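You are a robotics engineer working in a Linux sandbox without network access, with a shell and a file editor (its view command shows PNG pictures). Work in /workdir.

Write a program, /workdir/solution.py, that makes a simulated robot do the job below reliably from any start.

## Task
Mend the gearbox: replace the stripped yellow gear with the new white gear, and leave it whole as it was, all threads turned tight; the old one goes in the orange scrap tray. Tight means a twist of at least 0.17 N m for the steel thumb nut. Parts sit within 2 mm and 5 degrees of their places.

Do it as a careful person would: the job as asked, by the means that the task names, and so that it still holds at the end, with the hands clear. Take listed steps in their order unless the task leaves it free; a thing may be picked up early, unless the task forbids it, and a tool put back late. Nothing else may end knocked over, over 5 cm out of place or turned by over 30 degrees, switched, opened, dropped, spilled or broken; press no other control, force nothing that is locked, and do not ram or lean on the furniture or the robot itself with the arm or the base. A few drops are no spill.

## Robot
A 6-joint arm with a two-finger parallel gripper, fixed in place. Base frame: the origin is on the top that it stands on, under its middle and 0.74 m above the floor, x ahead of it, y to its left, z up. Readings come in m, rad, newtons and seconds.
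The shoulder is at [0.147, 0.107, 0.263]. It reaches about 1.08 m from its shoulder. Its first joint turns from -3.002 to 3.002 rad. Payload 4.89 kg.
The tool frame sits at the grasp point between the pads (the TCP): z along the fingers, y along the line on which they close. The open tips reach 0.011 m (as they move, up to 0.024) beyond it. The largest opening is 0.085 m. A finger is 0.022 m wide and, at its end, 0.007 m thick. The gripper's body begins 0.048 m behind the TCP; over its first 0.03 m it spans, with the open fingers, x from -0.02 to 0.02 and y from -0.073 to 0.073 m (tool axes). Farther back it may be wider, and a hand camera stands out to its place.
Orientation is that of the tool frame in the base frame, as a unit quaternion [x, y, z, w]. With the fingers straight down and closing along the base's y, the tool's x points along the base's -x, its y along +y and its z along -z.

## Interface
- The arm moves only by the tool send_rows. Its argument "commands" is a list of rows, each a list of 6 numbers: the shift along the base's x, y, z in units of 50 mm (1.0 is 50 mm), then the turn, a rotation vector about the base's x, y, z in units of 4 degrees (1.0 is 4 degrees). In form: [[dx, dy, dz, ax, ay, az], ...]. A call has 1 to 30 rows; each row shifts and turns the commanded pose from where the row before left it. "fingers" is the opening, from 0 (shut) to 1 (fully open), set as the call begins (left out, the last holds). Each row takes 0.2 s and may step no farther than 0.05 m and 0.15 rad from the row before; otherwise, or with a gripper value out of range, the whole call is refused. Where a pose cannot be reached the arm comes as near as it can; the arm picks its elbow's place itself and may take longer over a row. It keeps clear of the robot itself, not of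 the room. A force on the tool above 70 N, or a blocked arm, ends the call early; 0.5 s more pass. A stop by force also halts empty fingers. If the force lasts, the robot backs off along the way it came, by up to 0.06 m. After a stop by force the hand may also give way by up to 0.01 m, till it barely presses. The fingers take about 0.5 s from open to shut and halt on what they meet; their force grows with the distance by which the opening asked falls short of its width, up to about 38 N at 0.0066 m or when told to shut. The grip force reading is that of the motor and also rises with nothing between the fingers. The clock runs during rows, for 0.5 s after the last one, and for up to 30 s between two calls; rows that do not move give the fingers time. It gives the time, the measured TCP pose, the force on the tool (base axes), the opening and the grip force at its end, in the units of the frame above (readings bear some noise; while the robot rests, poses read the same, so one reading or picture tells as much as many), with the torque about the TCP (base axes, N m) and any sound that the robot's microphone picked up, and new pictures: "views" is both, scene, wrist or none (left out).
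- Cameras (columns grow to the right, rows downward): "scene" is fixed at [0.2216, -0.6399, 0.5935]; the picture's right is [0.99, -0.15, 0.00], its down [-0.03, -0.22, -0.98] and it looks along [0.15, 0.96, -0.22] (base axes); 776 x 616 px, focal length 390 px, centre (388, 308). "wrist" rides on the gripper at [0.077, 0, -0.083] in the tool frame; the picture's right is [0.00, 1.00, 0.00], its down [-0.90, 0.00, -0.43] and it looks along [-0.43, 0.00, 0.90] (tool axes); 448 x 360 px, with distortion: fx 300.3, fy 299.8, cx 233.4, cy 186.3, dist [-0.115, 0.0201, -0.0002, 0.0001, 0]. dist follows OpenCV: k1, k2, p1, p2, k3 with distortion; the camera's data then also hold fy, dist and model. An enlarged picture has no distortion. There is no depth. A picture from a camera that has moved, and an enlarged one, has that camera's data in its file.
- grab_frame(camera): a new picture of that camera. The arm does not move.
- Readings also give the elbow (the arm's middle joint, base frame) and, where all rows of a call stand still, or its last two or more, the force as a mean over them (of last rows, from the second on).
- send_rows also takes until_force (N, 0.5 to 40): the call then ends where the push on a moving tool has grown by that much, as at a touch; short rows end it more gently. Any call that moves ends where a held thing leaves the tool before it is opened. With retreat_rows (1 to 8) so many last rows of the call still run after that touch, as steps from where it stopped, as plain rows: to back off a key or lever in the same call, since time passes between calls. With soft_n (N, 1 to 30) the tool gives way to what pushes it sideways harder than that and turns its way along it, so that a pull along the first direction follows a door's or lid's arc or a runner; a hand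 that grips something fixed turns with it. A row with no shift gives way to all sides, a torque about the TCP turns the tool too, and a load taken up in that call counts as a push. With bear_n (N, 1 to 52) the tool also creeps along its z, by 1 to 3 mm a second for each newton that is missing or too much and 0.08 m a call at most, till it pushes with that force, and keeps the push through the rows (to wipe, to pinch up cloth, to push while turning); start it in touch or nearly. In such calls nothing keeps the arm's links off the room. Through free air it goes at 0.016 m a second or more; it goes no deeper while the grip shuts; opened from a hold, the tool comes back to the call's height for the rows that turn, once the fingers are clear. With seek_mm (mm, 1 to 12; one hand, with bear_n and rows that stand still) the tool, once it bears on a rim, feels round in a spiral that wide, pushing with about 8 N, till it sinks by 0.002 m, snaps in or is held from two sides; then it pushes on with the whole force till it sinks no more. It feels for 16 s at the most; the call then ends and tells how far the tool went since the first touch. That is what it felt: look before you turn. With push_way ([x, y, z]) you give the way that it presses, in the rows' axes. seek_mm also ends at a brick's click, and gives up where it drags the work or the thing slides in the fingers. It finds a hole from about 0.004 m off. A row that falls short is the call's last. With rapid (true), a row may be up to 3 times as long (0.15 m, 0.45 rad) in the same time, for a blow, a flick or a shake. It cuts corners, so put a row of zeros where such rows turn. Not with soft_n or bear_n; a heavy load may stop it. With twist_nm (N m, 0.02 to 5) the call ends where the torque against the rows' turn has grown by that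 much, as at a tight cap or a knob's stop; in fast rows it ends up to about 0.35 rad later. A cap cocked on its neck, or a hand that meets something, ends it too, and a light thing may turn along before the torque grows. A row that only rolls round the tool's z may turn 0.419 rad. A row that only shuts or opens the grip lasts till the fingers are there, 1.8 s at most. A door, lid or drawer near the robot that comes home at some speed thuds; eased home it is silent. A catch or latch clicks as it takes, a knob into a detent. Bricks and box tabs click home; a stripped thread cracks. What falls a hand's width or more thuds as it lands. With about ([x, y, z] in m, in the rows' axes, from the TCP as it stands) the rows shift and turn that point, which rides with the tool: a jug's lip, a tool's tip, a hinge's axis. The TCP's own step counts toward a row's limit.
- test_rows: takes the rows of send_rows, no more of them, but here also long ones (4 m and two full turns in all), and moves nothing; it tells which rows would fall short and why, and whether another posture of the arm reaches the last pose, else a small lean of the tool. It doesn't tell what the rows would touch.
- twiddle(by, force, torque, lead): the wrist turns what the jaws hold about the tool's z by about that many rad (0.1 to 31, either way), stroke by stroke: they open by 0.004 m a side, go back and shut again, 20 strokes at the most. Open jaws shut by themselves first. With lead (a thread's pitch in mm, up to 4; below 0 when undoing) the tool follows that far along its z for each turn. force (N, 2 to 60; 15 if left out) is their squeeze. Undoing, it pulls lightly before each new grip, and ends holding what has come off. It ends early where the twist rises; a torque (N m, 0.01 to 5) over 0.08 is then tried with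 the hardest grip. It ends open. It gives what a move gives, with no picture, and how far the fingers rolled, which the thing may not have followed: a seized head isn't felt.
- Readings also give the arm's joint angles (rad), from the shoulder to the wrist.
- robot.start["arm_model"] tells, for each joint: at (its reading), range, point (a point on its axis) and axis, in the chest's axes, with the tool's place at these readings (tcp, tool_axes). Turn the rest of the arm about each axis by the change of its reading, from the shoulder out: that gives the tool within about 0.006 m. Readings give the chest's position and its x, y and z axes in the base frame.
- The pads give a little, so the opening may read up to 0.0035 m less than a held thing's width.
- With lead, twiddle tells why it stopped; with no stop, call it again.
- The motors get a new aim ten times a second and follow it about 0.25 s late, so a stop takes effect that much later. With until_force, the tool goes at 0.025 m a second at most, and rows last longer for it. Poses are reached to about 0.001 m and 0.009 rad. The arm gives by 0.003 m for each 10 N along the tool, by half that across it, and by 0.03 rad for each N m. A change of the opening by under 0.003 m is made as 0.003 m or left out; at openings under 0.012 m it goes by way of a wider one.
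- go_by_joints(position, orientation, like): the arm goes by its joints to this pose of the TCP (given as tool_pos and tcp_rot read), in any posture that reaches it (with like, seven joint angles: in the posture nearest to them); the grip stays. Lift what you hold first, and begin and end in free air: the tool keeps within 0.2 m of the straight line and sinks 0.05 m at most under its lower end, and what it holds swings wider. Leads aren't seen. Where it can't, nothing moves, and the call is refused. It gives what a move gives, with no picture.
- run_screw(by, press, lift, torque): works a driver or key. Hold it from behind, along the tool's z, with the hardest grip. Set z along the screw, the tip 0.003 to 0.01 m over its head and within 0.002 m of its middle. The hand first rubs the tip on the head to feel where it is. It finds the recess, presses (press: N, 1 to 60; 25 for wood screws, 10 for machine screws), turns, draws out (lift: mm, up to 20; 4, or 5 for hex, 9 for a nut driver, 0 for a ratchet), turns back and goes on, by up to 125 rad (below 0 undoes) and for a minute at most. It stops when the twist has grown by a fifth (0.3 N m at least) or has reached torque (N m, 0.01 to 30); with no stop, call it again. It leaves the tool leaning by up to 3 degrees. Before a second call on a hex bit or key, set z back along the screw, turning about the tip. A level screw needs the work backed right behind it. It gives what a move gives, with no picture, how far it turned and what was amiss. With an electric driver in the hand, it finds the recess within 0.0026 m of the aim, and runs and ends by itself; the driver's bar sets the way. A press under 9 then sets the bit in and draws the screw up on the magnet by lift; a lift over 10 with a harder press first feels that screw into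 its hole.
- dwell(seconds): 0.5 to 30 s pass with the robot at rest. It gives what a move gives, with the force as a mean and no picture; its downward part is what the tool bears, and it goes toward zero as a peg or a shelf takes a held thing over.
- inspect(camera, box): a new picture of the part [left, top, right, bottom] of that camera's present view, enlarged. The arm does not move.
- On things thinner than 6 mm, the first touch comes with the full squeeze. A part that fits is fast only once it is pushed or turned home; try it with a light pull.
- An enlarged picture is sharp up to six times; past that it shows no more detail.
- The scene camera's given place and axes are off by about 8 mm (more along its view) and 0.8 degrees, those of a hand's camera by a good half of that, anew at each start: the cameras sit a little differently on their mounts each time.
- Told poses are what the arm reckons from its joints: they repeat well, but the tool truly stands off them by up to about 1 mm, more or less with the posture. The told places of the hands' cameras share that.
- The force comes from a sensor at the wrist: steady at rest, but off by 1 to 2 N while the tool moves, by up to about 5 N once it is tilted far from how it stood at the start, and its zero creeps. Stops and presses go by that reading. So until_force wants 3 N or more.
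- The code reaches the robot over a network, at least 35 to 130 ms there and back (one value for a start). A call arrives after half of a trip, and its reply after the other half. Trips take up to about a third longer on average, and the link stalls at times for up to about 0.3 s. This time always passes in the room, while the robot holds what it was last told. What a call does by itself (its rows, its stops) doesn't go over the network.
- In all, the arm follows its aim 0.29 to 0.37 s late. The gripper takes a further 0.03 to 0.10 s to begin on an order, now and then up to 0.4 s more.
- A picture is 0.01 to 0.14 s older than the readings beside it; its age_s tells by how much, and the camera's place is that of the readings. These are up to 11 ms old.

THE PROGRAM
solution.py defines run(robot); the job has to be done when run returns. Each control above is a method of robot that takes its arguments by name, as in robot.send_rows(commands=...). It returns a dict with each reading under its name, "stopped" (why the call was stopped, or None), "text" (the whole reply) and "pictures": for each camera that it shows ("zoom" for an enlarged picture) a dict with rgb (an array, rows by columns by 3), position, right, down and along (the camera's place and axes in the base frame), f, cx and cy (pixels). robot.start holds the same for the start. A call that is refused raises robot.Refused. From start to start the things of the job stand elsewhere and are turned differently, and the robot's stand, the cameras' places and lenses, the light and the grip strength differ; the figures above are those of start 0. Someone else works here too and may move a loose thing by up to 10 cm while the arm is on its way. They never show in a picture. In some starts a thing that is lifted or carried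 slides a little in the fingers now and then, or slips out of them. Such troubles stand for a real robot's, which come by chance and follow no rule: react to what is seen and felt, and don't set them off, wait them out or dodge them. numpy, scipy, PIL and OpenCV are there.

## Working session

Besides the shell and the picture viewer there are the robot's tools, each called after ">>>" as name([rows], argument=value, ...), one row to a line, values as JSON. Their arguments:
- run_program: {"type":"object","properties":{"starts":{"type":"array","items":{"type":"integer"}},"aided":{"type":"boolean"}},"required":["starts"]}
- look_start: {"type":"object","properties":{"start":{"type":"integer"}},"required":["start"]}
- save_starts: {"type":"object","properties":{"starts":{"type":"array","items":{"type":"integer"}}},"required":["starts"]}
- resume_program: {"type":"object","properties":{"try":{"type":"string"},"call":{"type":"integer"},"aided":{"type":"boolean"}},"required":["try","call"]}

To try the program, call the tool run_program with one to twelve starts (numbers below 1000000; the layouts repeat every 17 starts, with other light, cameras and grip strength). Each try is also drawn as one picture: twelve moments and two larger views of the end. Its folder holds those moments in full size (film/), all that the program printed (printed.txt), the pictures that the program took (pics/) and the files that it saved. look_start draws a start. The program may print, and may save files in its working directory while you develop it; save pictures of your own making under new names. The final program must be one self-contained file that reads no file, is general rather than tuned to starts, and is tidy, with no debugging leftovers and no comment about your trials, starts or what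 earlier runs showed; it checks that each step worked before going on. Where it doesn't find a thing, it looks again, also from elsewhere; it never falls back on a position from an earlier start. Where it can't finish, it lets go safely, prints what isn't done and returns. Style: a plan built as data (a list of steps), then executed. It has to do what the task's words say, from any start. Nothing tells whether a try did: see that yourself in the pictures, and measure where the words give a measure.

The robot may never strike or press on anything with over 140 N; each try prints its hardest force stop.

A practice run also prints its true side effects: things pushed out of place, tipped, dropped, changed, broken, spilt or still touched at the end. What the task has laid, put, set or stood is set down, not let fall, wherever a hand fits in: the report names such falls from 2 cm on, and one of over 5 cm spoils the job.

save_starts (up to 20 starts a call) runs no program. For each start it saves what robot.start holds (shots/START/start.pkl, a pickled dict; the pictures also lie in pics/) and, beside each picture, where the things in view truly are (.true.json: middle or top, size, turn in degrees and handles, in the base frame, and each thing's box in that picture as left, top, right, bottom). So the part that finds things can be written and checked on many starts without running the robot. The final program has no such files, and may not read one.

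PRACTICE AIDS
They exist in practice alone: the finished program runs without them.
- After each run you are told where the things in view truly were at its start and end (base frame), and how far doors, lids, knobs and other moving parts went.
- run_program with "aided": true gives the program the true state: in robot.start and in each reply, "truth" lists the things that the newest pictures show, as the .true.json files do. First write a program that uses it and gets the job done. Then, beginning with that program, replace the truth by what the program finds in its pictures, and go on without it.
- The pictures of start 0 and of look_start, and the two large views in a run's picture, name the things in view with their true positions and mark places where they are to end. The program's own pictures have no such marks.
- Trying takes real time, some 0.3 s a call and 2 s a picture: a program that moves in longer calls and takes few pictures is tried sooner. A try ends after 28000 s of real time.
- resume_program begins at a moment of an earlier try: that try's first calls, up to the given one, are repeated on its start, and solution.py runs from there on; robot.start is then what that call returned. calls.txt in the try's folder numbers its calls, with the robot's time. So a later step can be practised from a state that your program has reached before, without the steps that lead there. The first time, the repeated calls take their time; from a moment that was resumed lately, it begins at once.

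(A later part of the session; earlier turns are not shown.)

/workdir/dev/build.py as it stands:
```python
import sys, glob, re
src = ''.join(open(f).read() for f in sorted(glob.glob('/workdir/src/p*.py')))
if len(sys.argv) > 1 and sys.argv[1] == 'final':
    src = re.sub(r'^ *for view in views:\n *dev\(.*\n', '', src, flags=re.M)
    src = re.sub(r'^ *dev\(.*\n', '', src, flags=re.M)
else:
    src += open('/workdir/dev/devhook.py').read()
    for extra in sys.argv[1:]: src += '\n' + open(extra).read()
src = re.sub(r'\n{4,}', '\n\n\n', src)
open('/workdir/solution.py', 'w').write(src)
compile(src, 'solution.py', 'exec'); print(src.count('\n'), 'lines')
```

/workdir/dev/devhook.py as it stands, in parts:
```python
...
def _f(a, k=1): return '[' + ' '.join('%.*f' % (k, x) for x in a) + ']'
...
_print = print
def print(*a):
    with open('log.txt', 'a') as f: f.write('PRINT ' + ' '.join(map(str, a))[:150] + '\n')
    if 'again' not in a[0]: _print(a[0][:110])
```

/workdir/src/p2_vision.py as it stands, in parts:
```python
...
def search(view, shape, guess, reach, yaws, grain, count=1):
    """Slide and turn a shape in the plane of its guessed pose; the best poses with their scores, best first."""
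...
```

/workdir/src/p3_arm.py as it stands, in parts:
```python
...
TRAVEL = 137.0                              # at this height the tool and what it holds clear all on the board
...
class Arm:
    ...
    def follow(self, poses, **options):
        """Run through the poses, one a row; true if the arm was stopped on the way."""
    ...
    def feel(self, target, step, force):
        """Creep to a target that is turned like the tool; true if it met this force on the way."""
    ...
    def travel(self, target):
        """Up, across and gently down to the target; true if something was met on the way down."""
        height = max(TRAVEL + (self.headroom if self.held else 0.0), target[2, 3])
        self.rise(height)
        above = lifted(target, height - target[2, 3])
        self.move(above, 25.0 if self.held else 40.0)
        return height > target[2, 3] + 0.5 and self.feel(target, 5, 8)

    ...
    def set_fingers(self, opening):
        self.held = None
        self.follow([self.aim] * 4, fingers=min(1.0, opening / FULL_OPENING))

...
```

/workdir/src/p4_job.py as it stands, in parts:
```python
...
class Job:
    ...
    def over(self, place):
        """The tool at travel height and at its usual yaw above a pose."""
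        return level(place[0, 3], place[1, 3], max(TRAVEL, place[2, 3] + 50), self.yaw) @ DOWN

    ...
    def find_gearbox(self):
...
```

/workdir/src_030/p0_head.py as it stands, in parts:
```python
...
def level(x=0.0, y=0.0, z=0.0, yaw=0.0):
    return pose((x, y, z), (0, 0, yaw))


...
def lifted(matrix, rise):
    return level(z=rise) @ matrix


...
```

```bash
cd /workdir && cat dev/devhook.py; ls runs/031_start406 runs/029_start303; grep -E "gripped|touch|grip " runs/031_start406/log.txt | cut -c1-230
```

```text
import pickle
_n = [0]
_log = []
def _f(a, k=1): return '[' + ' '.join('%.*f' % (k, x) for x in a) + ']'
def _pack(view):
    state = {k: v for k, v in vars(view).items() if k not in ('image', 'flow', 'bodies', 'rgb')}
    state['png'] = cv2.imencode('.png', view.rgb)[1]
    state['bodies'] = [(p, [tuple(s) for s in ss]) for p, ss in view.bodies]
    return state
def _truth(job, word=None, rep=None):
    rep = rep or job.robot.grab_frame(camera='wrist')
    return [(t['name'], t.get('centre'), t.get('yaw'), t.get('tilt')) for t in rep.get('truth') or [] if word is None or word in t['name']]
def _word(name): return {'first': 'nut', 'second': 'nut', 'steel': 'steel output', 'blue': 'cover', 'red': 'disc'}.get(name.split()[0], name.split()[0])
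def dev(tag, job, view=None, shape=None, place=None, score=None, guess=None):
    arm = job.arm; r = arm.reading; T = arm.tool @ DOWN
    line = '%6.1f %s' % (r['clock'], tag)
    if tag == 'gave up':
        import traceback
        line += traceback.format_exc()[-600:]
    if view is not None:
        _n[0] += 1
        views = view if isinstance(view, list) else [view]
        line += ' #%d s=%.2f at %s yaw %.1f tilt %.1f' % (_n[0], score, _f(place[:3, 3]), np.degrees(yaw_of(place)), np.degrees(tilt_of(place)))
        if 'hand' in tag: line += ' rel ' + _f((inverse(arm.tool) @ place)[:3, 3], 2) + _f(np.degrees((inverse(T) @ place)[:2, 2]))
        if 'calib' in tag: line += ' mount ' + _f(view.mount[:3, 3]) + _f(np.degrees(turn_between(np.eye(4), view.mount)), 2)
        truth = None
        if 'study' in tag:
            truth = _truth(job, _word(tag[6:])); line += ' guess %s truth %s' % (_f(guess[:3, 3], 0), [t[1:] for t in truth])
        pickle.dump(dict(view=_pack(views[0]), more=[_pack(v) for v in views[1:]], guess=guess, truth=truth, tag=tag, edges=shape.edges, place=place, score=score, tool=arm.tool, housing=job.housing, bench=job.bench, tray=job.tray, seated=[p.name for p in job.seated], loose={p.name: v for p, v in job.loose.items()}), open('v%03d.pkl' % _n[0], 'wb'))
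    elif not tag.startswith('step'):
        line += ' tcp %s yaw %.1f lean %s F %s M %s w %.1f ff %.0f %s' % (_f(T[:3, 3]), np.degrees(yaw_of(T)), _f(np.degrees(T[:2, 2]), 2), _f(r['force']), _f(r['moment'], 2), arm.opening, r['finger_force'], (r['stopped'] or '')[:70])
        line += ' ' + ' '.join(x for x in r['text'].split('\n') if any(k in x for k in ('rolled', 'strokes', 'sound', 'heard')))
    with open('log.txt', 'a') as f: f.write(line + '\n')
    if tag == 'board': cv2.imwrite('board.png', job.board[::-1].astype(np.uint8) * 255); pickle.dump(dict(board=job.board, green=job.green, mount=arm.mount, bench=job.bench, ground=[(p, [tuple(s) for s in ss]) for p, ss in job.ground + arm.backdrop]), open('board.pkl', 'wb'))
    if tag == 'mishap':
        _n[0] += 1
        rep = job.robot.grab_frame(camera='wrist')
        cv2.imwrite('mishap%03d.png' % _n[0], rep['pictures']['wrist']['rgb'][..., ::-1])
        with open('log.txt', 'a') as f: f.write('        truth ' + ' | '.join('%s %s %s %s' % t for t in _truth(job, None, rep) if t[3] or any(w in t[0] for w in _now)) + '\n')
    if tag.startswith('step'): _now[:] = [_word(p.name) for p in (WHITE, YELLOW, *STACK) if p.name in tag]
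_now = []
_print = print
def print(*a):
    with open('log.txt', 'a') as f: f.write('PRINT ' + ' '.join(map(str, a))[:150] + '\n')
    if 'again' not in a[0]: _print(a[0][:110])
runs/029_start303:
board.pkl
board.png
calls.txt
film
film.png
log.txt
mishap014.png
pics
printed.txt
solution.py
v001.pkl
v002.pkl
v003.pkl
v004.pkl
v005.pkl
v006.pkl
v007.pkl
v008.pkl
v009.pkl
v010.pkl
v011.pkl
v012.pkl
v013.pkl
v015.pkl
v016.pkl
v017.pkl
v018.pkl
v019.pkl
v020.pkl
v021.pkl
v022.pkl
v023.pkl
v024.pkl
v025.pkl
v026.pkl
v027.pkl
v028.pkl
v029.pkl
v030.pkl
v031.pkl
v032.pkl
v033.pkl
v034.pkl
v035.pkl
v036.pkl
v037.pkl
v038.pkl
v039.pkl
v040.pkl
v041.pkl
v042.pkl
v043.pkl
v044.pkl
v045.pkl
v046.pkl
v047.pkl
v048.pkl
v049.pkl
v050.pkl
v051.pkl
v052.pkl
v053.pkl
v054.pkl
v055.pkl
v056.pkl
v057.pkl
v058.pkl
v059.pkl
v060.pkl
v061.pkl
v062.pkl
v063.pkl
v064.pkl
v065.pkl
v066.pkl
v067.pkl
v068.pkl
v069.pkl
v070.pkl
v071.pkl
v072.pkl
v073.pkl
v074.pkl
v075.pkl
v076.pkl
v077.pkl
v078.pkl
v079.pkl
v080.pkl
v081.pkl
v082.pkl
v083.pkl
v084.pkl
v085.pkl
v086.pkl
v087.pkl
v088.pkl
v089.pkl
v090.pkl
v091.pkl

runs/031_start406:
board.pkl
board.png
calls.txt
film
film.png
log.txt
mishap075.png
mishap092.png
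mishap110.png
pics
printed.txt
solution.py
v001.pkl
v002.pkl
v003.pkl
v004.pkl
v005.pkl
v006.pkl
v007.pkl
v008.pkl
v009.pkl
v010.pkl
v011.pkl
v012.pkl
v013.pkl
v014.pkl
v015.pkl
v016.pkl
v017.pkl
v018.pkl
v019.pkl
v020.pkl
v021.pkl
v022.pkl
v023.pkl
v024.pkl
v025.pkl
v026.pkl
v027.pkl
v028.pkl
v029.pkl
v030.pkl
v031.pkl
v032.pkl
v033.pkl
v034.pkl
v035.pkl
v036.pkl
v037.pkl
v038.pkl
v039.pkl
v040.pkl
v041.pkl
v042.pkl
v043.pkl
v044.pkl
v045.pkl
v046.pkl
v047.pkl
v048.pkl
v049.pkl
v050.pkl
v051.pkl
v052.pkl
v053.pkl
v054.pkl
v055.pkl
v056.pkl
v057.pkl
v058.pkl
v059.pkl
v060.pkl
v061.pkl
v062.pkl
v063.pkl
v064.pkl
v065.pkl
v066.pkl
v067.pkl
v068.pkl
v069.pkl
v070.pkl
v071.pkl
v072.pkl
v073.pkl
v074.pkl
v076.pkl
v077.pkl
v078.pkl
v079.pkl
v080.pkl
v081.pkl
v082.pkl
v083.pkl
v084.pkl
v085.pkl
v086.pkl
v087.pkl
v088.pkl
v089.pkl
v090.pkl
v091.pkl
v093.pkl
v094.pkl
v095.pkl
v096.pkl
v097.pkl
v098.pkl
v099.pkl
v100.pkl
v101.pkl
v102.pkl
v103.pkl
v104.pkl
v105.pkl
v106.pkl
v107.pkl
v108.pkl
v109.pkl
v111.pkl
v112.pkl
v113.pkl
v114.pkl
v115.pkl
v116.pkl
v117.pkl
v118.pkl
v119.pkl
v120.pkl
v121.pkl
v122.pkl
v123.pkl
  62.7 grip [0.  0.  2.5] opening 48 room inf tcp [564.6 95.7 137.3] yaw -0.1 lean [0.23 0.34] F [-0.9 0.1 -0.3] M [-0.05 -0.11 -0.01] w 85.2 ff 0  
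  71.6 gripped red disc tcp [564.9 95.6 111.1] yaw 0.2 lean [-0.11 0.11] F [-0.7 0.3 3.0] M [-0.01 -0.04 0.02] w 34.1 ff 40  
  85.3 touch 0.0 red disc tcp [415.3 5.8 32.1] yaw 0.2 lean [-0.11 0.11] F [-0.1 -0.1 0.1] M [-0.01 -0.01 0.01] w 34.1 ff 40 stopped in row 12: the force on the tool changed by as much as was ask 
  94.5 grip [0. 0. 6.] opening 37 room inf tcp [605.4 96.2 136.6] yaw 0.2 lean [-0.00 0.11] F [-0.7 -0.1 0.0] M [0.00 -0.10 -0.01] w 43.6 ff 0  
 303.1 gripped second thumb nut tcp [605.2 95.8 123.2] yaw 149.6 lean [0.30 -0.20] F [-0.4 0.1 -1.0] M [-0.03 -0.06 -0.01] w 23.7 ff 40 it has come off its thread and is still held fingers rolled: -8.901 strokes: 4
 319.2 touch 1.1 second thumb nut tcp [735.3 96.2 35.1] yaw 0.3 lean [-0.11 -0.11] F [-0.4 -0.2 1.0] M [-0.01 -0.03 0.02] w 23.7 ff 40 stopped in row 12: the force on the tool changed by as much as was ask 
 328.6 grip [0. 0. 6.] opening 37 room inf tcp [486.3 95.9 137.5] yaw 0.3 lean [-0.11 -0.11] F [-0.2 -0.2 0.0] M [0.02 -0.02 0.00] w 33.1 ff 0  
 536.9 gripped first thumb nut tcp [484.0 95.9 123.1] yaw 150.0 lean [-0.20 -0.30] F [-0.6 -0.1 -0.9] M [-0.03 -0.07 -0.01] w 23.1 ff 40 it has come off its thread and is still held fingers rolled: -8.901 strokes: 4
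 552.9 touch 0.6 first thumb nut tcp [415.1 164.8 34.6] yaw 0.1 lean [-0.23 0.11] F [-0.1 0.6 0.8] M [-0.11 0.00 0.02] w 23.1 ff 40 stopped in row 13: the force on the tool changed by as much as was ask 
 561.4 grip [0. 0. 2.] opening 44 room inf tcp [544.9 96.3 136.6] yaw 0.1 lean [0.23 -0.11] F [-0.5 0.1 0.1] M [-0.06 -0.07 -0.01] w 33.1 ff 0  
 570.5 gripped blue cover tcp [544.5 96.4 102.8] yaw 0.1 lean [0.23 -0.11] F [-0.6 0.0 0.5] M [-0.01 -0.04 0.01] w 30.0 ff 40  
 582.5 touch 0.4 blue cover tcp [535.5 -4.4 32.9] yaw 0.1 lean [0.23 -0.11] F [-0.6 0.0 0.6] M [-0.03 -0.10 0.01] w 30.0 ff 40 stopped in row 12: the force on the tool changed by as much as was ask 
 591.2 grip [0. 0. 2.] opening 53 room inf tcp [563.9 96.0 136.4] yaw 0.1 lean [0.00 0.00] F [-0.6 -0.1 -0.2] M [-0.03 -0.09 -0.01] w 40.4 ff 0  
 600.5 gripped steel gear tcp [564.1 95.7 91.7] yaw 0.1 lean [-0.11 -0.00] F [-0.3 0.1 0.5] M [-0.03 -0.02 0.02] w 39.3 ff 40  
 614.2 touch 0.2 steel gear tcp [655.6 -33.7 31.7] yaw 0.2 lean [0.00 -0.23] F [-0.5 -0.1 1.0] M [-0.02 -0.05 0.00] w 39.3 ff 40 stopped in row 13: the force on the tool changed by as much as was ask 
 623.1 grip [0. 0. 2.] opening 57 room inf tcp [533.8 95.9 136.8] yaw 0.1 lean [-0.23 -0.00] F [-0.2 -0.3 0.1] M [0.02 -0.03 -0.02] w 48.8 ff 0  
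 633.0 gripped aluminium gear tcp [534.2 95.8 81.5] yaw 0.1 lean [-0.23 -0.00] F [-0.2 0.4 0.6] M [-0.08 0.01 0.01] w 43.2 ff 40  
 646.1 touch -0.4 aluminium gear tcp [404.9 95.4 30.5] yaw 0.1 lean [0.11 -0.11] F [-0.6 -0.1 0.7] M [0.00 -0.08 0.01] w 43.2 ff 40 stopped in row 12: the force on the tool changed by as much as was ask 
 655.0 grip [0. 0. 2.] opening 59 room inf tcp [564.2 95.7 136.5] yaw 0.2 lean [-0.11 -0.11] F [-0.7 0.3 0.0] M [-0.10 -0.11 -0.02] w 53.6 ff 0  
 665.1 gripped black gear tcp [564.0 96.1 72.6] yaw 0.2 lean [-0.11 0.11] F [-0.1 0.0 0.2] M [-0.07 0.05 0.01] w 45.2 ff 40  
 678.6 touch 0.2 black gear tcp [685.6 165.8 30.8] yaw 0.2 lean [-0.12 0.23] F [-0.2 0.1 0.6] M [-0.04 -0.02 0.02] w 45.2 ff 40 stopped in row 13: the force on the tool changed by as much as was ask 
 687.6 grip [0. 0. 2.] opening 61 room inf tcp [534.0 96.2 137.1] yaw 0.1 lean [0.11 0.00] F [0.0 0.1 0.4] M [-0.02 0.03 -0.02] w 54.9 ff 0  
 698.0 gripped yellow gear tcp [533.4 95.8 63.1] yaw 0.1 lean [0.11 0.00] F [0.0 0.0 0.8] M [0.01 0.01 0.01] w 47.2 ff 40  
 716.6 touch -0.5 yellow gear tcp [305.3 165.3 34.2] yaw -0.2 lean [-0.00 -0.23] F [-0.5 -0.1 0.3] M [-0.01 -0.03 0.00] w 47.2 ff 40 stopped in row 12: the force on the tool changed by as much as was ask 
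 730.7 grip [0. 0. 2.] opening 61 room 8.0 tcp [686.7 43.4 136.6] yaw 0.2 lean [-0.00 -0.00] F [-0.7 0.1 0.5] M [-0.06 -0.09 0.00] w 57.6 ff 0  
 745.1 gripped white gear tcp [687.0 43.3 29.8] yaw 0.2 lean [-0.00 0.11] F [-0.3 0.0 0.5] M [-0.07 -0.04 0.02] w 47.2 ff 39  
 777.2 grip [0. 0. 2.] opening 59 room 8.0 tcp [684.7 165.6 136.8] yaw 0.2 lean [0.00 -0.23] F [-0.9 -0.4 0.1] M [0.02 -0.11 0.00] w 58.8 ff 0  
 791.6 gripped black gear tcp [685.2 165.6 30.1] yaw 0.2 lean [-0.11 -0.23] F [-0.1 0.2 0.2] M [-0.03 0.00 0.01] w 45.2 ff 39  
 823.2 grip [0. 0. 2.] opening 57 room 8.0 tcp [404.5 96.1 137.3] yaw 0.2 lean [0.00 -0.34] F [0.1 -0.1 0.1] M [-0.01 0.03 0.00] w 57.6 ff 0  
 837.7 gripped aluminium gear tcp [404.5 95.2 30.2] yaw 0.2 lean [0.12 -0.23] F [-0.5 -0.2 -0.2] M [-0.02 -0.03 0.01] w 43.2 ff 40  
 866.5 grip [0. 0. 2.] opening 53 room 8.0 tcp [655.2 -33.5 136.9] yaw 0.1 lean [0.34 -0.34] F [-0.8 0.3 0.0] M [-0.10 -0.09 -0.01] w 55.6 ff 0  
 881.0 gripped steel gear tcp [655.0 -33.9 31.8] yaw 0.1 lean [-0.23 0.23] F [-0.9 -0.4 0.1] M [-0.03 -0.04 0.00] w 39.3 ff 39  
 908.9 grip [0. 0. 2.] opening 44 room 8.0 tcp [535.5 -4.4 137.2] yaw 0.2 lean [-0.11 0.11] F [-0.4 0.2 -0.1] M [-0.05 -0.05 -0.01] w 50.8 ff 0  
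 921.9 gripped blue cover tcp [535.0 -4.5 32.0] yaw 0.2 lean [-0.11 0.11] F [-0.4 -0.4 0.4] M [0.03 -0.05 0.02] w 30.0 ff 40  
 958.4 grip [0. 0. 6.] opening 37 room 8.0 tcp [416.0 164.7 136.4] yaw 0.1 lean [0.23 -0.23] F [-0.5 0.2 0.0] M [-0.02 -0.07 0.01] w 42.4 ff 0  
 971.4 gripped first thumb nut tcp [415.7 164.7 33.3] yaw 0.1 lean [0.23 -0.34] F [-0.5 0.2 0.0] M [-0.06 -0.11 0.00] w 23.1 ff 40  
1184.5 grip [0. 0. 6.] opening 37 room 8.0 tcp [735.4 96.4 136.5] yaw 0.1 lean [0.11 0.00] F [-1.0 0.0 -0.2] M [-0.04 -0.13 0.01] w 35.6 ff 0  
1198.2 gripped second thumb nut tcp [736.1 95.9 33.6] yaw 0.1 lean [0.11 0.00] F [-0.7 -0.1 0.0] M [-0.07 -0.10 0.02] w 23.7 ff 40  
1248.0 grip [0.   2.72 0.  ] opening 37 room 4.6 tcp [800.8 14.7 187.7] yaw 134.9 lean [11.87 -11.92] F [-1.4 0.7 0.2] M [-0.16 -0.21 0.00] w 30.0 ff 0  
1294.6 gripped second thumb nut tcp [710.5 98.4 36.0] yaw -33.0 lean [-19.69 12.48] F [-0.3 -1.0 0.8] M [0.13 0.01 0.05] w 23.7 ff 40  
1313.2 touch 0.3 second thumb nut tcp [626.1 6.1 33.4] yaw 0.0 lean [48.12 0.00] F [-1.8 2.0 1.4] M [-0.20 -0.24 0.26] w 23.7 ff 40 stopped in row 12: the force on the tool changed by as much as was ask 
1400.2 grip [0.   1.05 3.  ] opening 37 room 3.3 tcp [693.8 -70.5 186.2] yaw 135.0 lean [12.02 -11.84] F [-1.7 0.6 0.1] M [-0.13 -0.23 0.00] w 33.1 ff 0  
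1438.9 gripped second thumb nut tcp [596.6 10.3 36.4] yaw -0.0 lean [-27.72 2.14] F [-0.5 -1.4 1.3] M [0.16 0.05 0.09] w 23.7 ff 40  
1457.0 touch 0.7 second thumb nut tcp [642.6 5.4 30.2] yaw 0.1 lean [48.26 0.41] F [-2.6 1.8 1.5] M [-0.16 -0.25 0.26] w 23.7 ff 40 stopped in row 12: the force on the tool changed by as much as was ask 
1466.2 grip [0. 0. 6.] opening 37 room 8.0 tcp [625.2 5.8 137.2] yaw 0.2 lean [0.12 -0.34] F [-0.6 0.2 -0.4] M [-0.05 -0.08 0.00] w 33.5 ff 0  
1479.4 gripped second thumb nut tcp [628.0 4.9 32.8] yaw 0.2 lean [-0.34 0.23] F [-1.1 -0.4 1.1] M [-0.02 -0.14 0.02] w 23.7 ff 40  
1695.2 grip [0.  0.  2.5] opening 48 room 8.0 tcp [414.5 6.3 137.4] yaw -0.2 lean [0.11 -0.11] F [-0.5 0.1 0.4] M [-0.03 -0.06 0.00] w 35.2 ff 0  
1709.1 gripped red disc tcp [414.5 5.3 31.5] yaw -0.3 lean [0.11 -0.11] F [-1.1 0.1 0.3] M [-0.02 -0.12 0.03] w 34.1 ff 40  
```

```bash
cd /workdir && cat src/p2_vision.py
```

```text
# ---------------------------------------------------------------- seeing

first = itemgetter(0)
COARSE_PIXEL = 1.0


def edge_flow(image):
    """Each pixel's edge direction as the cosine and sine of twice its angle, fading out where there is no edge."""
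    smooth = cv2.GaussianBlur(image, (0, 0), 0.8)
    right, down = (cv2.Sobel(smooth, cv2.CV_32F, *order, scale=0.125) for order in ((1, 0), (0, 1)))
    power = (right ** 2 + down ** 2).sum(2, keepdims=True)
    flow = np.dstack([(right ** 2 - down ** 2).sum(2), 2 * (right * down).sum(2)])
    return flow / (power + np.float32(4 + 6 * np.percentile(power, 30)))


def doubled(normals):
    return np.column_stack([normals[:, 0] ** 2 - normals[:, 1] ** 2, 2 * normals.prod(1)])


def sample(image, pixels):
    pixels = pixels.astype(np.float32)
    return cv2.remap(image, pixels[..., 0], pixels[..., 1], cv2.INTER_CUBIC, borderMode=cv2.BORDER_REPLICATE)


def hidden(points, eye, bodies):
    """Which points the eye can't see for the bodies, given as pairs of a pose and its solids."""
    covered = np.zeros(len(points), bool)
    for place, solids in bodies:
        start = mapped(inverse(place), points)
        way = mapped(inverse(place), eye) - start + 1e-6
        way /= np.linalg.norm(way, axis=1, keepdims=True)
        for solid in solids:
            offset = start - solid.middle
            faces = np.stack([(side * solid.half - offset) / way for side in (-1, 1)])
            enter, leave = np.maximum(faces.min(0).max(1), 0), faces.max(0).min(1)
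            if solid.round:
                slope = (way[:, :2] ** 2).sum(1)
                nearest = -(offset[:, :2] * way[:, :2]).sum(1) / slope
                outside = ((offset[:, :2] ** 2).sum(1) - solid.half[0] ** 2) / slope
                span = np.sqrt(np.maximum(nearest ** 2 - outside, 0))
                enter, leave = np.maximum(enter, nearest - span), np.minimum(leave, nearest + span)
            covered |= leave - enter > 0.5
    return covered


class View:
    """A picture with its camera. The mount is the camera's true pose within the told one."""

    def __init__(self, picture, mount, bodies=()):
        axes = np.array([picture['right'], picture['down'], picture['along']]).T
        self.told = pose(1000 * np.array(picture['position']), Rotation.from_matrix(axes).as_rotvec())
        self.mount = mount
        self.bodies = list(bodies)
        self.rgb = np.asarray(picture['rgb'])
        self.size = np.array(self.rgb.shape[1::-1])
        self.focal = np.array([picture['f'], picture.get('fy', picture['f'])])
        self.centre = np.array([picture['cx'], picture['cy']]) - 0.5
        self.bend = np.array(picture.get('dist', np.zeros(5)), float)
        self.image = cv2.GaussianBlur(self.rgb.astype(np.float32), (0, 0), 0.6)
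        self.flow = edge_flow(self.rgb.astype(np.float32))
        self.sharp = True

    def coarse(self, point):
        """A smaller copy, in which the teeth of a wheel at this point melt into a smooth side."""
        small, scale = copy(self), min(1.0, np.linalg.norm(point - self.frame[:3, 3]) / self.focal[0] / COARSE_PIXEL)
        small.image = cv2.resize(self.image, None, fx=scale, fy=scale, interpolation=cv2.INTER_AREA)
        small.flow, small.size, small.sharp = edge_flow(small.image), np.array(small.image.shape[1::-1]), False
        small.focal, small.centre = scale * self.focal, scale * (self.centre + 0.5) - 0.5
        return small

    @property
    def frame(self):
        return self.told @ self.mount

    def project(self, points):
        local = mapped(inverse(self.frame), points)
        flat = local[..., :2] / np.maximum(local[..., 2:], 1.0)
        square = np.minimum((flat ** 2).sum(-1, keepdims=True), 2.0)
        return flat * (1 + self.bend[0] * square + self.bend[1] * square ** 2) * self.focal + self.centre

    def on_level(self, pixels, z):
        """The points of height z that these pixels show."""
        lens = np.array([[self.focal[0], 0, self.centre[0]], [0, self.focal[1], self.centre[1]], [0, 0, 1]])
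        flat = cv2.undistortPoints(np.array(pixels, float).reshape(-1, 1, 2), lens, self.bend)[:, 0]
        rays = np.column_stack([flat, np.ones(len(flat))]) @ self.frame[:3, :3].T
        return self.frame[:3, 3] + rays * (z - self.frame[2, 3]) / np.minimum(rays[:, 2:], -1e-3)

    def shows(self, points, bodies=()):
        pixels = self.project(points)
        inside = ((pixels > 3) & (pixels < self.size - 4)).all(1)
        return inside & ~hidden(points, self.frame[:3, 3], self.bodies + list(bodies))

    def plan(self, place, z, cells, grain):
        """The picture as seen square on to the plane of height z in a pose, with its origin in the middle."""
        x, y = np.meshgrid(*[np.arange(-cells, cells + 1) * grain] * 2)
        pixels = self.project(mapped(place, np.dstack([x, y, np.full_like(x, z)])))
        stride = np.linalg.norm(pixels[cells, cells] - pixels[cells, cells + 1])
        return sample(cv2.GaussianBlur(self.image, (0, 0), min(0.4 * stride, 5)), pixels)

    def facing(self, shape, place):
        """The edges of those faces of a shape that are turned to the camera."""
        heights = shape.edges[:, 2]
        return shape.edges[(mapped(inverse(place), self.frame[:3, 3])[2] > heights) == (heights > UNDERSIDE)]

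    def outline(self, shape, place, bodies=()):
        """The edges of a shape that are in sight, and their normals in the picture."""
        edges = self.facing(shape, place) if self.sharp else shape.edges
        edges = edges[self.shows(mapped(place, edges[:, :3]), [(place, shape.solids), *bodies])]
        points = edges[:, :3]
        ahead = points + polar(0.1, edges[:, 3] + np.pi / 2, 0, 0)[:, :3]
        along = self.project(mapped(place, ahead)) - self.project(mapped(place, points))
        return points, along[:, ::-1] * (1, -1) / np.linalg.norm(along, axis=1, keepdims=True)

    def agreement(self, shape, place, bodies=()):
        """How well the picture's edges follow a shape: near 0 by chance, 1 at best."""
        points, normals = self.outline(shape, place, bodies)
        if len(points) < 20:
            return 0.0
        flow = sample(self.flow, self.project(mapped(place, points))[None])[0]
        return float((flow * doubled(normals)).sum(1).mean())

    def match(self, shape, place, span, bodies=()):
        """For each edge point in sight, the picture's edge within span pixels: point, pixel, normal and weight."""
        points, normals = self.outline(shape, place, bodies)
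        if not len(points):
            return points, normals, normals, np.zeros(0)
        pixels = self.project(mapped(place, points))
        steps = np.arange(-span - 1, span + 1.01, 0.5)
        line = pixels[:, None] + normals[:, None] * steps[:, None]
        profile = sum(sample(self.image, line + side * normals[:, None, ::-1] * (1, -1)) for side in (-0.7, 0, 0.7))
        slope, steps = np.linalg.norm(profile[:, 2:] - profile[:, :-2], axis=2) / 3, steps[1:-1]
        best = np.clip((slope * np.exp(-0.5 * (steps / span) ** 2)).argmax(1), 1, len(steps) - 2)
        before, peak, after = (slope[np.arange(len(points)), best + k] for k in (-1, 0, 1))
        curve = np.minimum(before - 2 * peak + after, -1e-6)
        offset = steps[best] + 0.5 * np.clip(0.5 * (before - after) / curve, -1, 1)
        return points, pixels + normals * offset[:, None], normals, np.clip((peak - 2) / 10, 0, 1)


def misfit(view, matches, place):
    points, pixels, normals, weights = matches
    return ((view.project(mapped(place, points)) - pixels) * normals).sum(1) * weights


def search(view, shape, guess, reach, yaws, grain, count=1):
    """Slide and turn a shape in the plane of its guessed pose; the best poses with their scores, best first."""
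    half = int(radius_of(shape) / grain) + 1
    spread = int(reach / grain)
    facing = view.facing(shape, guess)
    heights = np.unique(facing[:, 2])
    flows = [edge_flow(view.plan(guess, z, half + spread, grain)) for z in heights]
    scores = np.zeros((len(yaws), 2 * spread + 1, 2 * spread + 1), np.float32)
    for score, yaw in zip(scores, yaws):
        for z, flow in zip(heights, flows):
            edges = facing[facing[:, 2] == z]
            cells = np.rint(mapped(level(yaw=yaw), edges[:, :3]) / grain).astype(int) + half
            stamp = np.zeros((2 * half + 1, 2 * half + 1, 2), np.float32)
            np.add.at(stamp, (cells[:, 1], cells[:, 0]), polar(1, 2 * (edges[:, 3] + yaw), 0, 0)[:, :2])
            score += cv2.matchTemplate(flow, stamp, cv2.TM_CCORR) / len(facing)
    best, turn, found = scores.max(0), scores.argmax(0), []
    for _ in range(count):
        row, column = np.unravel_index(best.argmax(), best.shape)
        shift = level((column - spread) * grain, (row - spread) * grain, 0, yaws[turn[row, column]])
        found.append((float(best[row, column]), guess @ shift))
        cv2.circle(best, (int(column), int(row)), int(10 / grain), -1, -1)
    return found


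FLAT = (10, 10, 0, 0, 0, 1)          # how far a fit may move x, y, z and turn about each of them
FREE = (10, 10, 5, 0.3, 0.3, 1)


def fit(views, shape, place, slack=FLAT, spans=(3, 2, 1.5), bodies=()):
    """The pose near this one at which the shape lies best on the edges of all views."""
    slack = np.array(slack, float)
    free = slack > 0

    def moved(values):
        change = np.zeros(6)
        change[free] = values * slack[free]
        return place @ pose(change[:3], change[3:])

    def errors(values):
        return np.concatenate([values] + [misfit(view, each, moved(values)) for view, each in zip(views, matches)])

    values = np.zeros(free.sum())
    for span in spans:
        matches = [view.match(shape, moved(values), span, bodies) for view in views]
        values = least_squares(errors, values, loss='cauchy', f_scale=span / 3, max_nfev=10).x
    return moved(values)


def turns(shape, grain, span=2 * np.pi):
    """Yaws within a span that cover the ways in which a shape can lie, as finely as the grain asks."""
    span = min(span, shape.period)
    count = int(span * radius_of(shape) / (1.8 * grain)) + 1
    return (np.arange(count) - count // 2) * span / count


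def tints(colours):
    """For each tint, which of these colours have it."""
    red, green, blue = np.moveaxis(colours + 5.0, -1, 0)
    found = {'red': red > 1.6 * green, 'blue': (blue > 2.1 * red) & (blue > 1.25 * green)}
    found['yellow'] = (red > 1.6 * blue) & ~found['red']
    found['grey'] = ~(found['red'] | found['blue'] | found['yellow'])
    found['orange'] = (red > 1.4 * green) & (green > 1.15 * blue)
    found['green'] = (green > 1.15 * red) & (green > 1.02 * blue) & (green < 2.2 * red)
    return found


def chroma(colours):
    return colours / (colours.sum(-1, keepdims=True) + 1e-3)


def blobs(mask, least):
    """The pixels of each patch in a mask that has at least so many, largest first."""
    count, labels = cv2.connectedComponents(mask.astype(np.uint8))
    sizes = np.bincount(labels.ravel())
    order = sorted(range(1, count), key=lambda label: -sizes[label])
    return [np.argwhere(labels == label)[:, ::-1] for label in order if sizes[label] >= least]


def long_way(sides, angle):
    """The yaw of the longer side of a rectangle as OpenCV gives it."""
    return np.radians(angle + 90 * (sides[1] > sides[0]))


def has_tint(view, part, place):
    """Whether the picture has the part's colour where the part would be."""
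    points = mapped(place, ring(part.rim, 0.4 * part.width)[:, :3])
    return bool(tints(np.median(sample(view.image, view.project(points)[None])[0], axis=0))[part.tint])


def likeness(view, part, place, bodies=()):
    """How well the picture shows a part in a pose; nothing for a wrong colour, or for a nut with its boss up."""
    if not has_tint(view, part, place) or part.threaded and view.agreement(UPTURNED_BOSS, place) > 0.33:
        return 0.0
    return view.agreement(part.shape, place, bodies)


def pin_down(view, part, guess, reach, slack=FLAT, bodies=()):
    """The score and exact pose of a part that lies within reach of the guess and in about its plane."""
    grain = max(0.3, radius_of(part.shape) / 100)
    yaws = turns(part.shape, grain, 0.3 if part is COVER else 1.0)
    if part is COVER:
        yaws = np.append(yaws, yaws + np.pi)
    place = search(view, part.shape, guess, reach, yaws, grain)[0][1]
    place = fit([view], part.shape, place, slack, bodies=bodies)
    return likeness(view, part, place, bodies), place


def leanings(most, step):
    steps = np.arange(-12, 13) * step
    return [pose(turn=(x, y, 0)) for x in steps for y in steps if np.hypot(x, y) <= most]


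ANYHOW = [side for lean in leanings(1.62, 0.2) for side in (lean, flipped(lean, 0))]


def slide(view, shape, place, reach):
    """Slide a shape's outline across the picture; the best score and the pose there."""
    points, normals = view.outline(shape, place)
    if len(points) < 20:
        return 0.0, place
    eye, middle = view.frame[:3, 3], mapped(place, points.mean(0))
    spread = int(reach * view.focal[0] / np.linalg.norm(middle - eye))
    cells = np.rint(view.project(mapped(place, points))).astype(int)
    (left, top), (wide, high) = cells.min(0), np.ptp(cells, axis=0) + 1
    stamp = np.zeros((high, wide, 2), np.float32)
    np.add.at(stamp, (cells[:, 1] - top, cells[:, 0] - left), doubled(normals) / len(points))
    flow = cv2.copyMakeBorder(view.flow, *[spread] * 4, cv2.BORDER_CONSTANT)
    window = flow[top:top + high + 2 * spread, left:left + wide + 2 * spread]
    _, score, _, peak = cv2.minMaxLoc(cv2.matchTemplate(window, stamp, cv2.TM_CCORR))
    found = view.on_level([view.project(middle) + peak - spread], middle[2])[0]
    return score, pose(eye, np.cross(unit(middle - eye), unit(found - eye))) @ pose(-eye) @ place


def hunt(view, part, guess, leans, depths, reach, count, bodies=()):
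    """The likeliest rough poses of a part near the guess that has one of the leans and may be nearer or farther."""
    middle = part.middle(guess)
    view, sight = view.coarse(middle), unit(middle - view.frame[:3, 3])
    starts = [pose(middle + depth * sight) @ lean @ level(z=-part.waist, yaw=yaw_of(guess) + yaw)
              for lean in leans if abs(lean[:3, 2] @ sight) > 0.3
              for depth in depths for yaw in turns(part.rough, 2.5, 0.15)]
    tries = sorted((slide(view, part.rough, start, reach) for start in starts), key=first)
    return [fit([view], part.rough, place, FREE, bodies=bodies) for _, place in tries[-count:]]


def make_out(views, part, guess, bodies):
    """Scores and poses of a part that lies in any way near the guess; a score is one that most of the views give."""
    coarse, tries, found = [view.coarse(part.middle(guess)) for view in views], [], []
    for view in views:
        for place in hunt(view, part, guess, ANYHOW, (-24, 0, 24), 35, 6, bodies):
            place = fit(coarse, part.rough, place, FREE, (8, 5, 3, 2), bodies)
            tries.append((sum(each.agreement(part.rough, place, bodies) for each in coarse), place))
    for _, rough in sorted(tries, key=first)[-4:]:
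        for place in (rough, flipped(rough, part.waist)):
            front = max(views, key=lambda view: abs(place[:3, 2] @ unit(place[:3, 3] - view.frame[:3, 3])))
            place = fit(views, part.shape, pin_down(front, part, place, 1, bodies=bodies)[1], FREE, bodies=bodies)
            if part in (COVER, DISC) and place[2, 2] < 0:       # their two faces are alike
                place = flipped(place, part.waist)
            fine = np.median([likeness(view, part, place, bodies) for view in views])
            bold = np.median([view.agreement(part.rough, place, bodies) for view in coarse])
            found.append(((fine + bold) / 2 if fine > 0.2 else fine, place))
    return found


def spot_parts(view, part, near, heights, taken):
    """Poses near another where the part may lie level, likeliest first, leaving out the points that are taken."""
    grain = max(1.2, radius_of(part.rough) / 35)
    tries = []
    for z in heights:
        tries += search(view, part.rough, level(*near[:2, 3], z), 230, turns(part.rough, grain), grain, 12)
    tries = [(score + 0.3 * has_tint(view, part, place), place) for score, place in tries]
    eye, spots = view.frame[:3, 3], []
    sights = [unit(point - eye) for point in taken]
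    for _, place in sorted(tries, key=first, reverse=True):
        top = mapped(place, part.rim * UP)
        if view.shows(top[None])[0] and all(np.linalg.norm(unit(top - eye) - other) > 0.025 for other in sights):
            sights.append(unit(top - eye))
            spots.append(place)
    return spots


def spot_gearbox(view):
    """The gearbox's pose if the picture shows it, found by its blue cover with the red disc on it."""
    colours = tints(view.image)
    mask = cv2.morphologyEx((colours['blue'] | colours['red']).astype(np.uint8), cv2.MORPH_CLOSE, np.ones((3, 3)))
    found = []
    for pixels in blobs(mask, 150)[:6]:
        points = view.on_level(pixels, COVER.seat[2, 3] + COVER.rim)[:, :2]
        axis = np.linalg.eigh(np.cov(points.T))[1][:, 1]
        for side in (-1, 1):
            guess = level(*points.mean(0), 0, np.arctan2(side * axis[1], side * axis[0]))
            score, place = search(view, GEARBOX, guess, 35, np.radians(np.arange(-7.5, 8, 1.5)), 1.5)[0]
            if score > 0.3 and has_tint(view, DISC, place @ DISC.seat):
                found.append((score, place))
    return max(found, key=first)[1] if found else None


def spot_tray(view):
    """The scrap tray's pose if the picture shows the whole of it."""
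    for pixels in blobs(tints(view.image)['orange'], 1500)[:2]:
        middle, sides, angle = cv2.minAreaRect(view.on_level(pixels, 33)[:, :2].astype(np.float32))
        if np.abs(np.sort(sides) - (101, 111)).max() < 7:
            return fit([view], TRAY, level(*middle, 0, long_way(sides, angle)))
    return None


def calibrate(views, guess):
    """The wrist camera's mount and the pose of the whole gearbox, from views of it from several sides."""
    marks = (DISC, FIRST_NUT, SECOND_NUT)
    points = np.array([part.seat[:3, 3] + part.rim * UP for part in marks])
    spots = []
    for view in views:
        near = search(view, GEARBOX, guess, 25, np.radians([-3, -1.5, 0, 1.5, 3]), 1.0)[0][1]
        found = [search(view, part.rough, near @ part.seat, 8, [0], 0.4)[0] for part in marks]
        pixels = view.project([mapped(place, part.rim * UP) for part, (_, place) in zip(marks, found)])
        spots.append((points, pixels, np.array([[score > 0.3] for score, _ in found])))
    slack = np.array([5, 5, 5, 0.01, 0.01, 0.01, 20, 20, 0.2, 0.1])

    def adopt(values):
        change = values * slack
        for view in views:
            view.mount = pose(change[:3], change[3:6])
        return guess @ level(*change[6:])

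    def spot_errors(values):
        place = adopt(values)
        return np.concatenate([values] + [((view.project(mapped(place, points)) - pixels) * seen).ravel()
                                          for view, (points, pixels, seen) in zip(views, spots)])

    def edge_errors(values):
        place = adopt(values)
        return np.concatenate([3 * values] + [misfit(view, each, place) for view, each in zip(views, matches)])

    values = least_squares(spot_errors, np.zeros(10), loss='soft_l1').x
    for span in (3, 2, 2, 1.5):
        matches = [view.match(GEARBOX, adopt(values), span) for view in views]
        values = least_squares(edge_errors, values, loss='cauchy', f_scale=span / 3, max_nfev=10).x
    place = adopt(values)
    return views[0].mount, place
```

```bash
cd /workdir && python - <<'E'
import glob,re,numpy as np
tr=lambda o: np.sqrt(57.15**2-(o/2-4.9)**2)-33.35
W={'white':47,'yellow':47,'black':45,'aluminium':43,'steel':39,'blue':30,'red':34,'first':23.6,'second':23.6}
rows={}
for f in sorted(glob.glob('runs/0[23]*/log.txt')):
    last=None
    for l in open(f):
        m=re.search(r' grip \[([^\]]*)\]',l)
        if m: last=[float(x) for x in m.group(1).split()]
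        m=re.search(r'gripped (\w+).* tcp \[(\S+) (\S+) (\S+)\].* F \[(\S+) (\S+) (\S+)\].* ff (\d+)',l)
        if m and last and last[1]==0:
            z=float(m.group(4)); n=m.group(1)
            if z<37:
                e=z-(8+(3 if W[n]<24 else 2)+tr(W[n]))
                rows.setdefault(n,[]).append((e,float(m.group(7)),int(m.group(8))))
for n,v in rows.items():
    v=np.array(v); print(n,len(v),'err mean %.2f sd %.2f min %.1f max %.1f  Fz max %.1f ff min %d'%(v[:,0].mean(),v[:,0].std(),v[:,0].min(),v[:,0].max(),v[:,1].max(),v[:,2].min()))
E
grep -l "passed its limit" runs/*/log.txt | head
cat > /tmp/x_acc.py <<'E'
def run(robot):
    job = Job(robot); arm = job.arm
    job.find_gearbox()
    rng = np.random.default_rng(0)
    arm.set_fingers(57)
    out = []
    for k in range(14):
        x, y = rng.uniform(-150, 150), rng.uniform(-120, -60)
        tool = lifted(job.over(job.housing @ level(x, y)), 100 - TRAVEL + 25)
        arm.travel(lifted(tool, 110)); e0 = (arm.tool - lifted(tool, 110))[:3, 3]
        arm.feel(lifted(tool, 30), 5, 8); e1 = (arm.tool - lifted(tool, 30))[:3, 3]
        arm.feel(tool, 4, 8); e2 = (arm.tool - tool)[:3, 3]
        arm.follow([arm.aim] * 3); e3 = (arm.tool - tool)[:3, 3]
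        arm.aim = arm.tool
        arm.follow([tool] * 2); e4 = (arm.tool - tool)[:3, 3]
        arm.aim = arm.tool
        arm.follow([tool] * 2); e5 = (arm.tool - tool)[:3, 3]
        _print(' '.join(_f(e) for e in (e0, e1, e2, e3, e4, e5)))
E
python dev/build.py /tmp/x_acc.py
```

```text
white 31 err mean -0.49 sd 1.17 min -3.8 max 3.8  Fz max 3.9 ff min 34
black 34 err mean 0.38 sd 0.69 min -1.6 max 1.4  Fz max 4.3 ff min 34
aluminium 30 err mean 0.39 sd 1.06 min -1.7 max 4.8  Fz max 5.0 ff min 34
steel 33 err mean 0.36 sd 1.15 min -0.7 max 4.4  Fz max 8.8 ff min 34
blue 32 err mean 0.18 sd 0.62 min -1.3 max 1.2  Fz max 5.0 ff min 34
first 34 err mean 0.05 sd 0.83 min -1.8 max 2.2  Fz max 1.7 ff min 34
second 31 err mean 0.11 sd 0.77 min -1.6 max 1.2  Fz max 2.2 ff min 34
red 28 err mean -0.11 sd 0.72 min -1.2 max 1.1  Fz max 1.4 ff min 33
yellow 2 err mean -0.34 sd 0.35 min -0.7 max 0.0  Fz max -0.1 ff min 36
runs/019_start134/log.txt
runs/019_start136/log.txt
runs/019_start137/log.txt
1569 lines
```

>>> run_program(starts=[406])

```text
start 406: the program ran to its end; ended at 212 s after 102 calls; force stops 0; side effects: none; picture: runs/036_start406/film.png
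truly, at the start (base frame, m): new white gear middle [0.687, 0.042, 0.017], turned 51.0 degrees; black gear middle [0.564, 0.095, 0.059], turned 0.0 degrees; aluminium gear middle [0.534, 0.095, 0.068], turned 0.0 degrees; steel output gear middle [0.564, 0.095, 0.082], turned 0.0 degrees; blue gear cover middle [0.545, 0.095, 0.082], turned 0.0 degrees; red output disc middle [0.564, 0.095, 0.092], turned 0.0 degrees; steel thumb nut middle [0.485, 0.095, 0.093], turned 0.0 degrees; steel thumb nut middle [0.605, 0.095, 0.093], turned 0.0 degrees; stripped yellow gear middle [0.534, 0.095, 0.05], turned 0.0 degrees; gear scrap top [0.305, 0.165, 0.012], turned 0.0 degrees; gearbox housing middle [0.545, 0.095, 0.053], turned 0.0 degrees; green work board middle [0.545, 0.075, 0.009], turned 0.0 degrees; orange scrap tray middle [0.305, 0.165, 0.021], turned 0.0 degrees; gearbox leaflet middle [0.486, 0.403, 0.133], turned 9.0 degrees
truly, at the end (base frame, m): new white gear middle [0.687, 0.042, 0.017], turned 51.0 degrees; black gear middle [0.564, 0.095, 0.059], turned 0.0 degrees; aluminium gear middle [0.534, 0.095, 0.068], turned 0.0 degrees; steel output gear middle [0.564, 0.095, 0.082], turned 0.0 degrees; blue gear cover middle [0.545, 0.095, 0.082], turned 0.0 degrees; red output disc middle [0.564, 0.095, 0.092], turned 0.0 degrees; steel thumb nut middle [0.485, 0.095, 0.093], turned 0.0 degrees; steel thumb nut middle [0.605, 0.095, 0.093], turned 0.0 degrees; stripped yellow gear middle [0.534, 0.095, 0.05], turned 0.0 degrees; gear scrap top [0.305, 0.165, 0.012], turned 0.0 degrees; gearbox housing middle [0.545, 0.095, 0.053], turned 0.0 degrees; green work board middle [0.545, 0.075, 0.009], turned 0.0 degrees; folded teal t-shirt middle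 [0.987, 0.315, 0.031], turned 1.0 degrees; gearbox leaflet middle [0.486, 0.403, 0.133], turned 9.0 degrees; folded teal t-shirt middle [0.983, 0.318, 0.01], turned -1.0 degrees; orange scrap tray middle [0.305, 0.165, 0.021], turned 0.0 degrees
[-0.4 0.8 0.0] [-0.0 0.0 0.1] [-0.1 0.1 -0.4] [-0.1 0.1 -0.4] [-0.1 0.1 -0.4] [0.1 0.0 0.7]
[-0.0 0.1 0.2] [0.5 0.0 0.6] [0.5 0.0 0.2] [0.4 0.0 0.2] [0.5 -0.1 0.2] [-0.8 0.0 0.1]
[-0.9 0.5 0.4] [-0.6 -0.2 0.2] [-0.5 -0.0 -0.4] [-0.4 -0.0 -0.3] [-0.5 0.1 -0.4] [0.4 -0.0 0.5]
[0.4 0.3 -0.1] [0.2 -0.3 -0.3] [0.4 -0.4 -0.6] [0.4 -0.4 -0.5] [-0.7 0.3 0.7] [0.5 0.3 -0.5]
[0.3 -0.2 0.2] [1.0 -0.0 -0.3] [0.8 -0.0 -0.3] [0.8 -0.0 -0.2] [-0.2 -0.0 -0.5] [-0.3 -0.1 0.8]
[-0.3 -0.3 -0.2] [-0.3 -0.4 0.3] [-0.3 -0.2 -0.1] [-0.4 -0.2 0.0] [-0.3 -0.3 -0.1] [1.1 0.8 0.0]
[0.3 0.1 0.0] [0.4 -0.0 -0.3] [0.6 -0.0 0.2] [0.6 -0.0 0.3] [-0.1 0.2 -0.7] [-0.4 -0.1 0.2]
[0.3 -0.3 0.2] [0.1 -0.4 0.4] [-0.0 -0.1 -0.5] [-0.0 -0.1 -0.4] [-0.1 0.0 -0.3] [0.1 -0.1 0.5]
[-0.6 -0.4 0.2] [0.2 -0.8 0.5] [0.6 -0.7 0.2] [0.5 -0.7 0.2] [-0.6 0.2 0.2] [0.3 0.4 -0.3]
[0.3 -0.3 -0.1] [0.1 -0.4 0.1] [0.5 -0.4 -0.5] [0.5 -0.4 -0.5] [-0.5 0.5 -0.4] [0.2 -0.4 0.7]
[0.5 0.4 0.1] [0.3 -0.3 0.2] [0.6 -0.3 -0.1] [0.5 -0.3 -0.1] [-0.8 -0.3 -0.2] [0.6 0.2 0.1]
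[1.1 0.3 0.2] [0.9 0.0 0.7] [1.2 -0.1 0.0] [1.2 -0.1 0.1] [0.0 0.8 0.1] [0.1 -0.3 0.0]
[-0.4 -0.4 -0.3] [-0.1 -0.6 -0.6] [0.1 -0.4 -0.7] [-0.0 -0.4 -0.6] [0.2 -0.3 0.3] [-0.1 0.5 -0.6]
[-0.2 0.2 -0.7] [-0.6 0.0 -0.2] [0.0 -0.2 -0.2] [0.0 -0.2 -0.2] [0.0 0.8 -0.2] [0.0 -0.4 -0.1]
```

```bash
cd /workdir && grep -h "passed its limit" runs/019_start13[467]/log.txt | cut -c1-220; cat > solution.py <<'E'
def run(robot):
    def show(tag, r): print(tag, r['tool_pos'], r['force'], r['gripper_width'], r['finger_force'], r['stopped'])
    show('start', robot.start)
    if not robot.start['stopped']:
        show('back', robot.send_rows(commands=[[0, 0, 1.7 / 50, 0, 0, 0], [0] * 6]))
    show('shut', robot.send_rows(commands=[[0] * 6] * 4, fingers=0))
    show('rise', robot.send_rows(commands=[[0, 0, 0.2, 0, 0, 0]] * 10))
    show('wait', robot.dwell(seconds=3))
E
```

```text
PRINT the arm was stopped: stopped in row 6: the force on the tool passed its limit at 80 N (the readings are from after the stop); the commanded pose is no
 902.2 mishap tcp [556.5 117.8 102.5] yaw 0.2 lean [-0.23 1.37] F [-0.9 1.3 6.1] M [-0.15 0.00 -0.03] w 0.0 ff 0 stopped in row 6: the force on the tool passed its limit at 80 N (the  
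PRINT the arm was stopped: stopped in row 6: the force on the tool passed its limit at 80 N (the readings are from after the stop); the commanded pose is no
1675.7 mishap tcp [558.6 117.8 102.5] yaw 0.2 lean [-0.35 0.92] F [1.6 2.7 3.6] M [0.05 0.14 -0.04] w 0.0 ff 0 stopped in row 6: the force on the tool passed its limit at 80 N (the  
PRINT the arm was stopped: stopped in row 6: the force on the tool passed its limit at 70 N (the readings are from after the stop); the commanded pose is no
2030.0 mishap tcp [566.8 66.7 93.1] yaw 0.1 lean [0.00 -0.23] F [-1.7 -1.0 3.9] M [0.10 0.05 0.01] w 0.0 ff 0 stopped in row 6: the force on the tool passed its limit at 70 N (the  
PRINT the arm was stopped: stopped in row 4: the force on the tool passed its limit at 70 N (the readings are from after the stop); the commanded pose is no
3012.6 mishap tcp [559.2 77.4 109.7] yaw -0.0 lean [0.34 0.23] F [0.2 -1.4 2.0] M [0.04 0.04 0.03] w 0.0 ff 0 stopped in row 4: the force on the tool passed its limit at 70 N (the  
```

>>> resume_program(try="030_start406", call=282)

```text
start 406: the program ran to its end; ended at 838 s after 3 calls; force stops 1, the hardest at 70 N; side effects: gear silver is still touched; picture: runs/037_start406/film.png
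truly, at the start (base frame, m): new white gear middle [0.687, 0.042, 0.017], turned 51.0 degrees; black gear middle [0.564, 0.095, 0.059], turned 0.0 degrees; aluminium gear middle [0.534, 0.095, 0.068], turned 0.0 degrees; steel output gear middle [0.564, 0.095, 0.082], turned 0.0 degrees; blue gear cover middle [0.545, 0.095, 0.082], turned 0.0 degrees; red output disc middle [0.564, 0.095, 0.092], turned 0.0 degrees; steel thumb nut middle [0.485, 0.095, 0.093], turned 0.0 degrees; steel thumb nut middle [0.605, 0.095, 0.093], turned 0.0 degrees; stripped yellow gear middle [0.534, 0.095, 0.05], turned 0.0 degrees; gear scrap top [0.305, 0.165, 0.012], turned 0.0 degrees; gearbox housing middle [0.545, 0.095, 0.053], turned 0.0 degrees; green work board middle [0.545, 0.075, 0.009], turned 0.0 degrees; orange scrap tray middle [0.305, 0.165, 0.021], turned 0.0 degrees; gearbox leaflet middle [0.486, 0.403, 0.133], turned 9.0 degrees
truly, at the end (base frame, m): new white gear middle [0.533, 0.095, 0.05], turned 53.0 degrees; black gear middle [0.563, 0.095, 0.059], turned 0.0 degrees; aluminium gear middle [0.405, 0.095, 0.117], turned 0.0 degrees; steel output gear middle [0.654, -0.035, 0.022], turned 0.0 degrees; blue gear cover middle [0.535, -0.005, 0.012], turned 0.0 degrees; red output disc middle [0.415, 0.005, 0.013], turned 0.0 degrees; steel thumb nut middle [0.415, 0.164, 0.015], turned -81.0 degrees; steel thumb nut middle [0.736, 0.094, 0.015], turned -82.0 degrees; stripped yellow gear middle [0.304, 0.164, 0.021], turned 0.0 degrees; gear scrap top [0.305, 0.165, 0.012], turned 0.0 degrees; orange scrap tray middle [0.305, 0.165, 0.021], turned 0.0 degrees; gearbox housing middle [0.544, 0.095, 0.053], turned 0.0 degrees; green work board middle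 [0.545, 0.075, 0.009], turned 0.0 degrees; gearbox leaflet middle [0.486, 0.403, 0.133], turned 9.0 degrees; teal t-shirt middle [0.071, 0.305, 0.039], its own corners (two of the hem, then the upper outer ends) [[0.152, 0.3, 0.006], [0.076, 0.282, 0.005], [0.055, 0.403, 0.005], [0.132, 0.232, 0.007]], the middle of its top edge [-0.021, 0.358, 0.006], 17% lying open; white basket middle [0.08, 0.315, 0.04], turned 90.0 degrees
start [0.4045, 0.095, 0.0303] [-0.5, 0.3, 0.0] 0.0432 39.9 stopped in row 1: the force on the tool passed its limit at 70 N (the readings are from after the stop); the commanded pose is now the measured one
shut [0.4043, 0.095, 0.0302] [0.1, 0.0, 0.0] 0.0432 39.2 None
rise [0.4043, 0.0952, 0.1302] [-0.5, 0.0, -0.4] 0.0432 39.3 None
wait [0.4044, 0.0952, 0.1301] [-0.7, 0.1, -0.7] 0.0432 39.7 None
```

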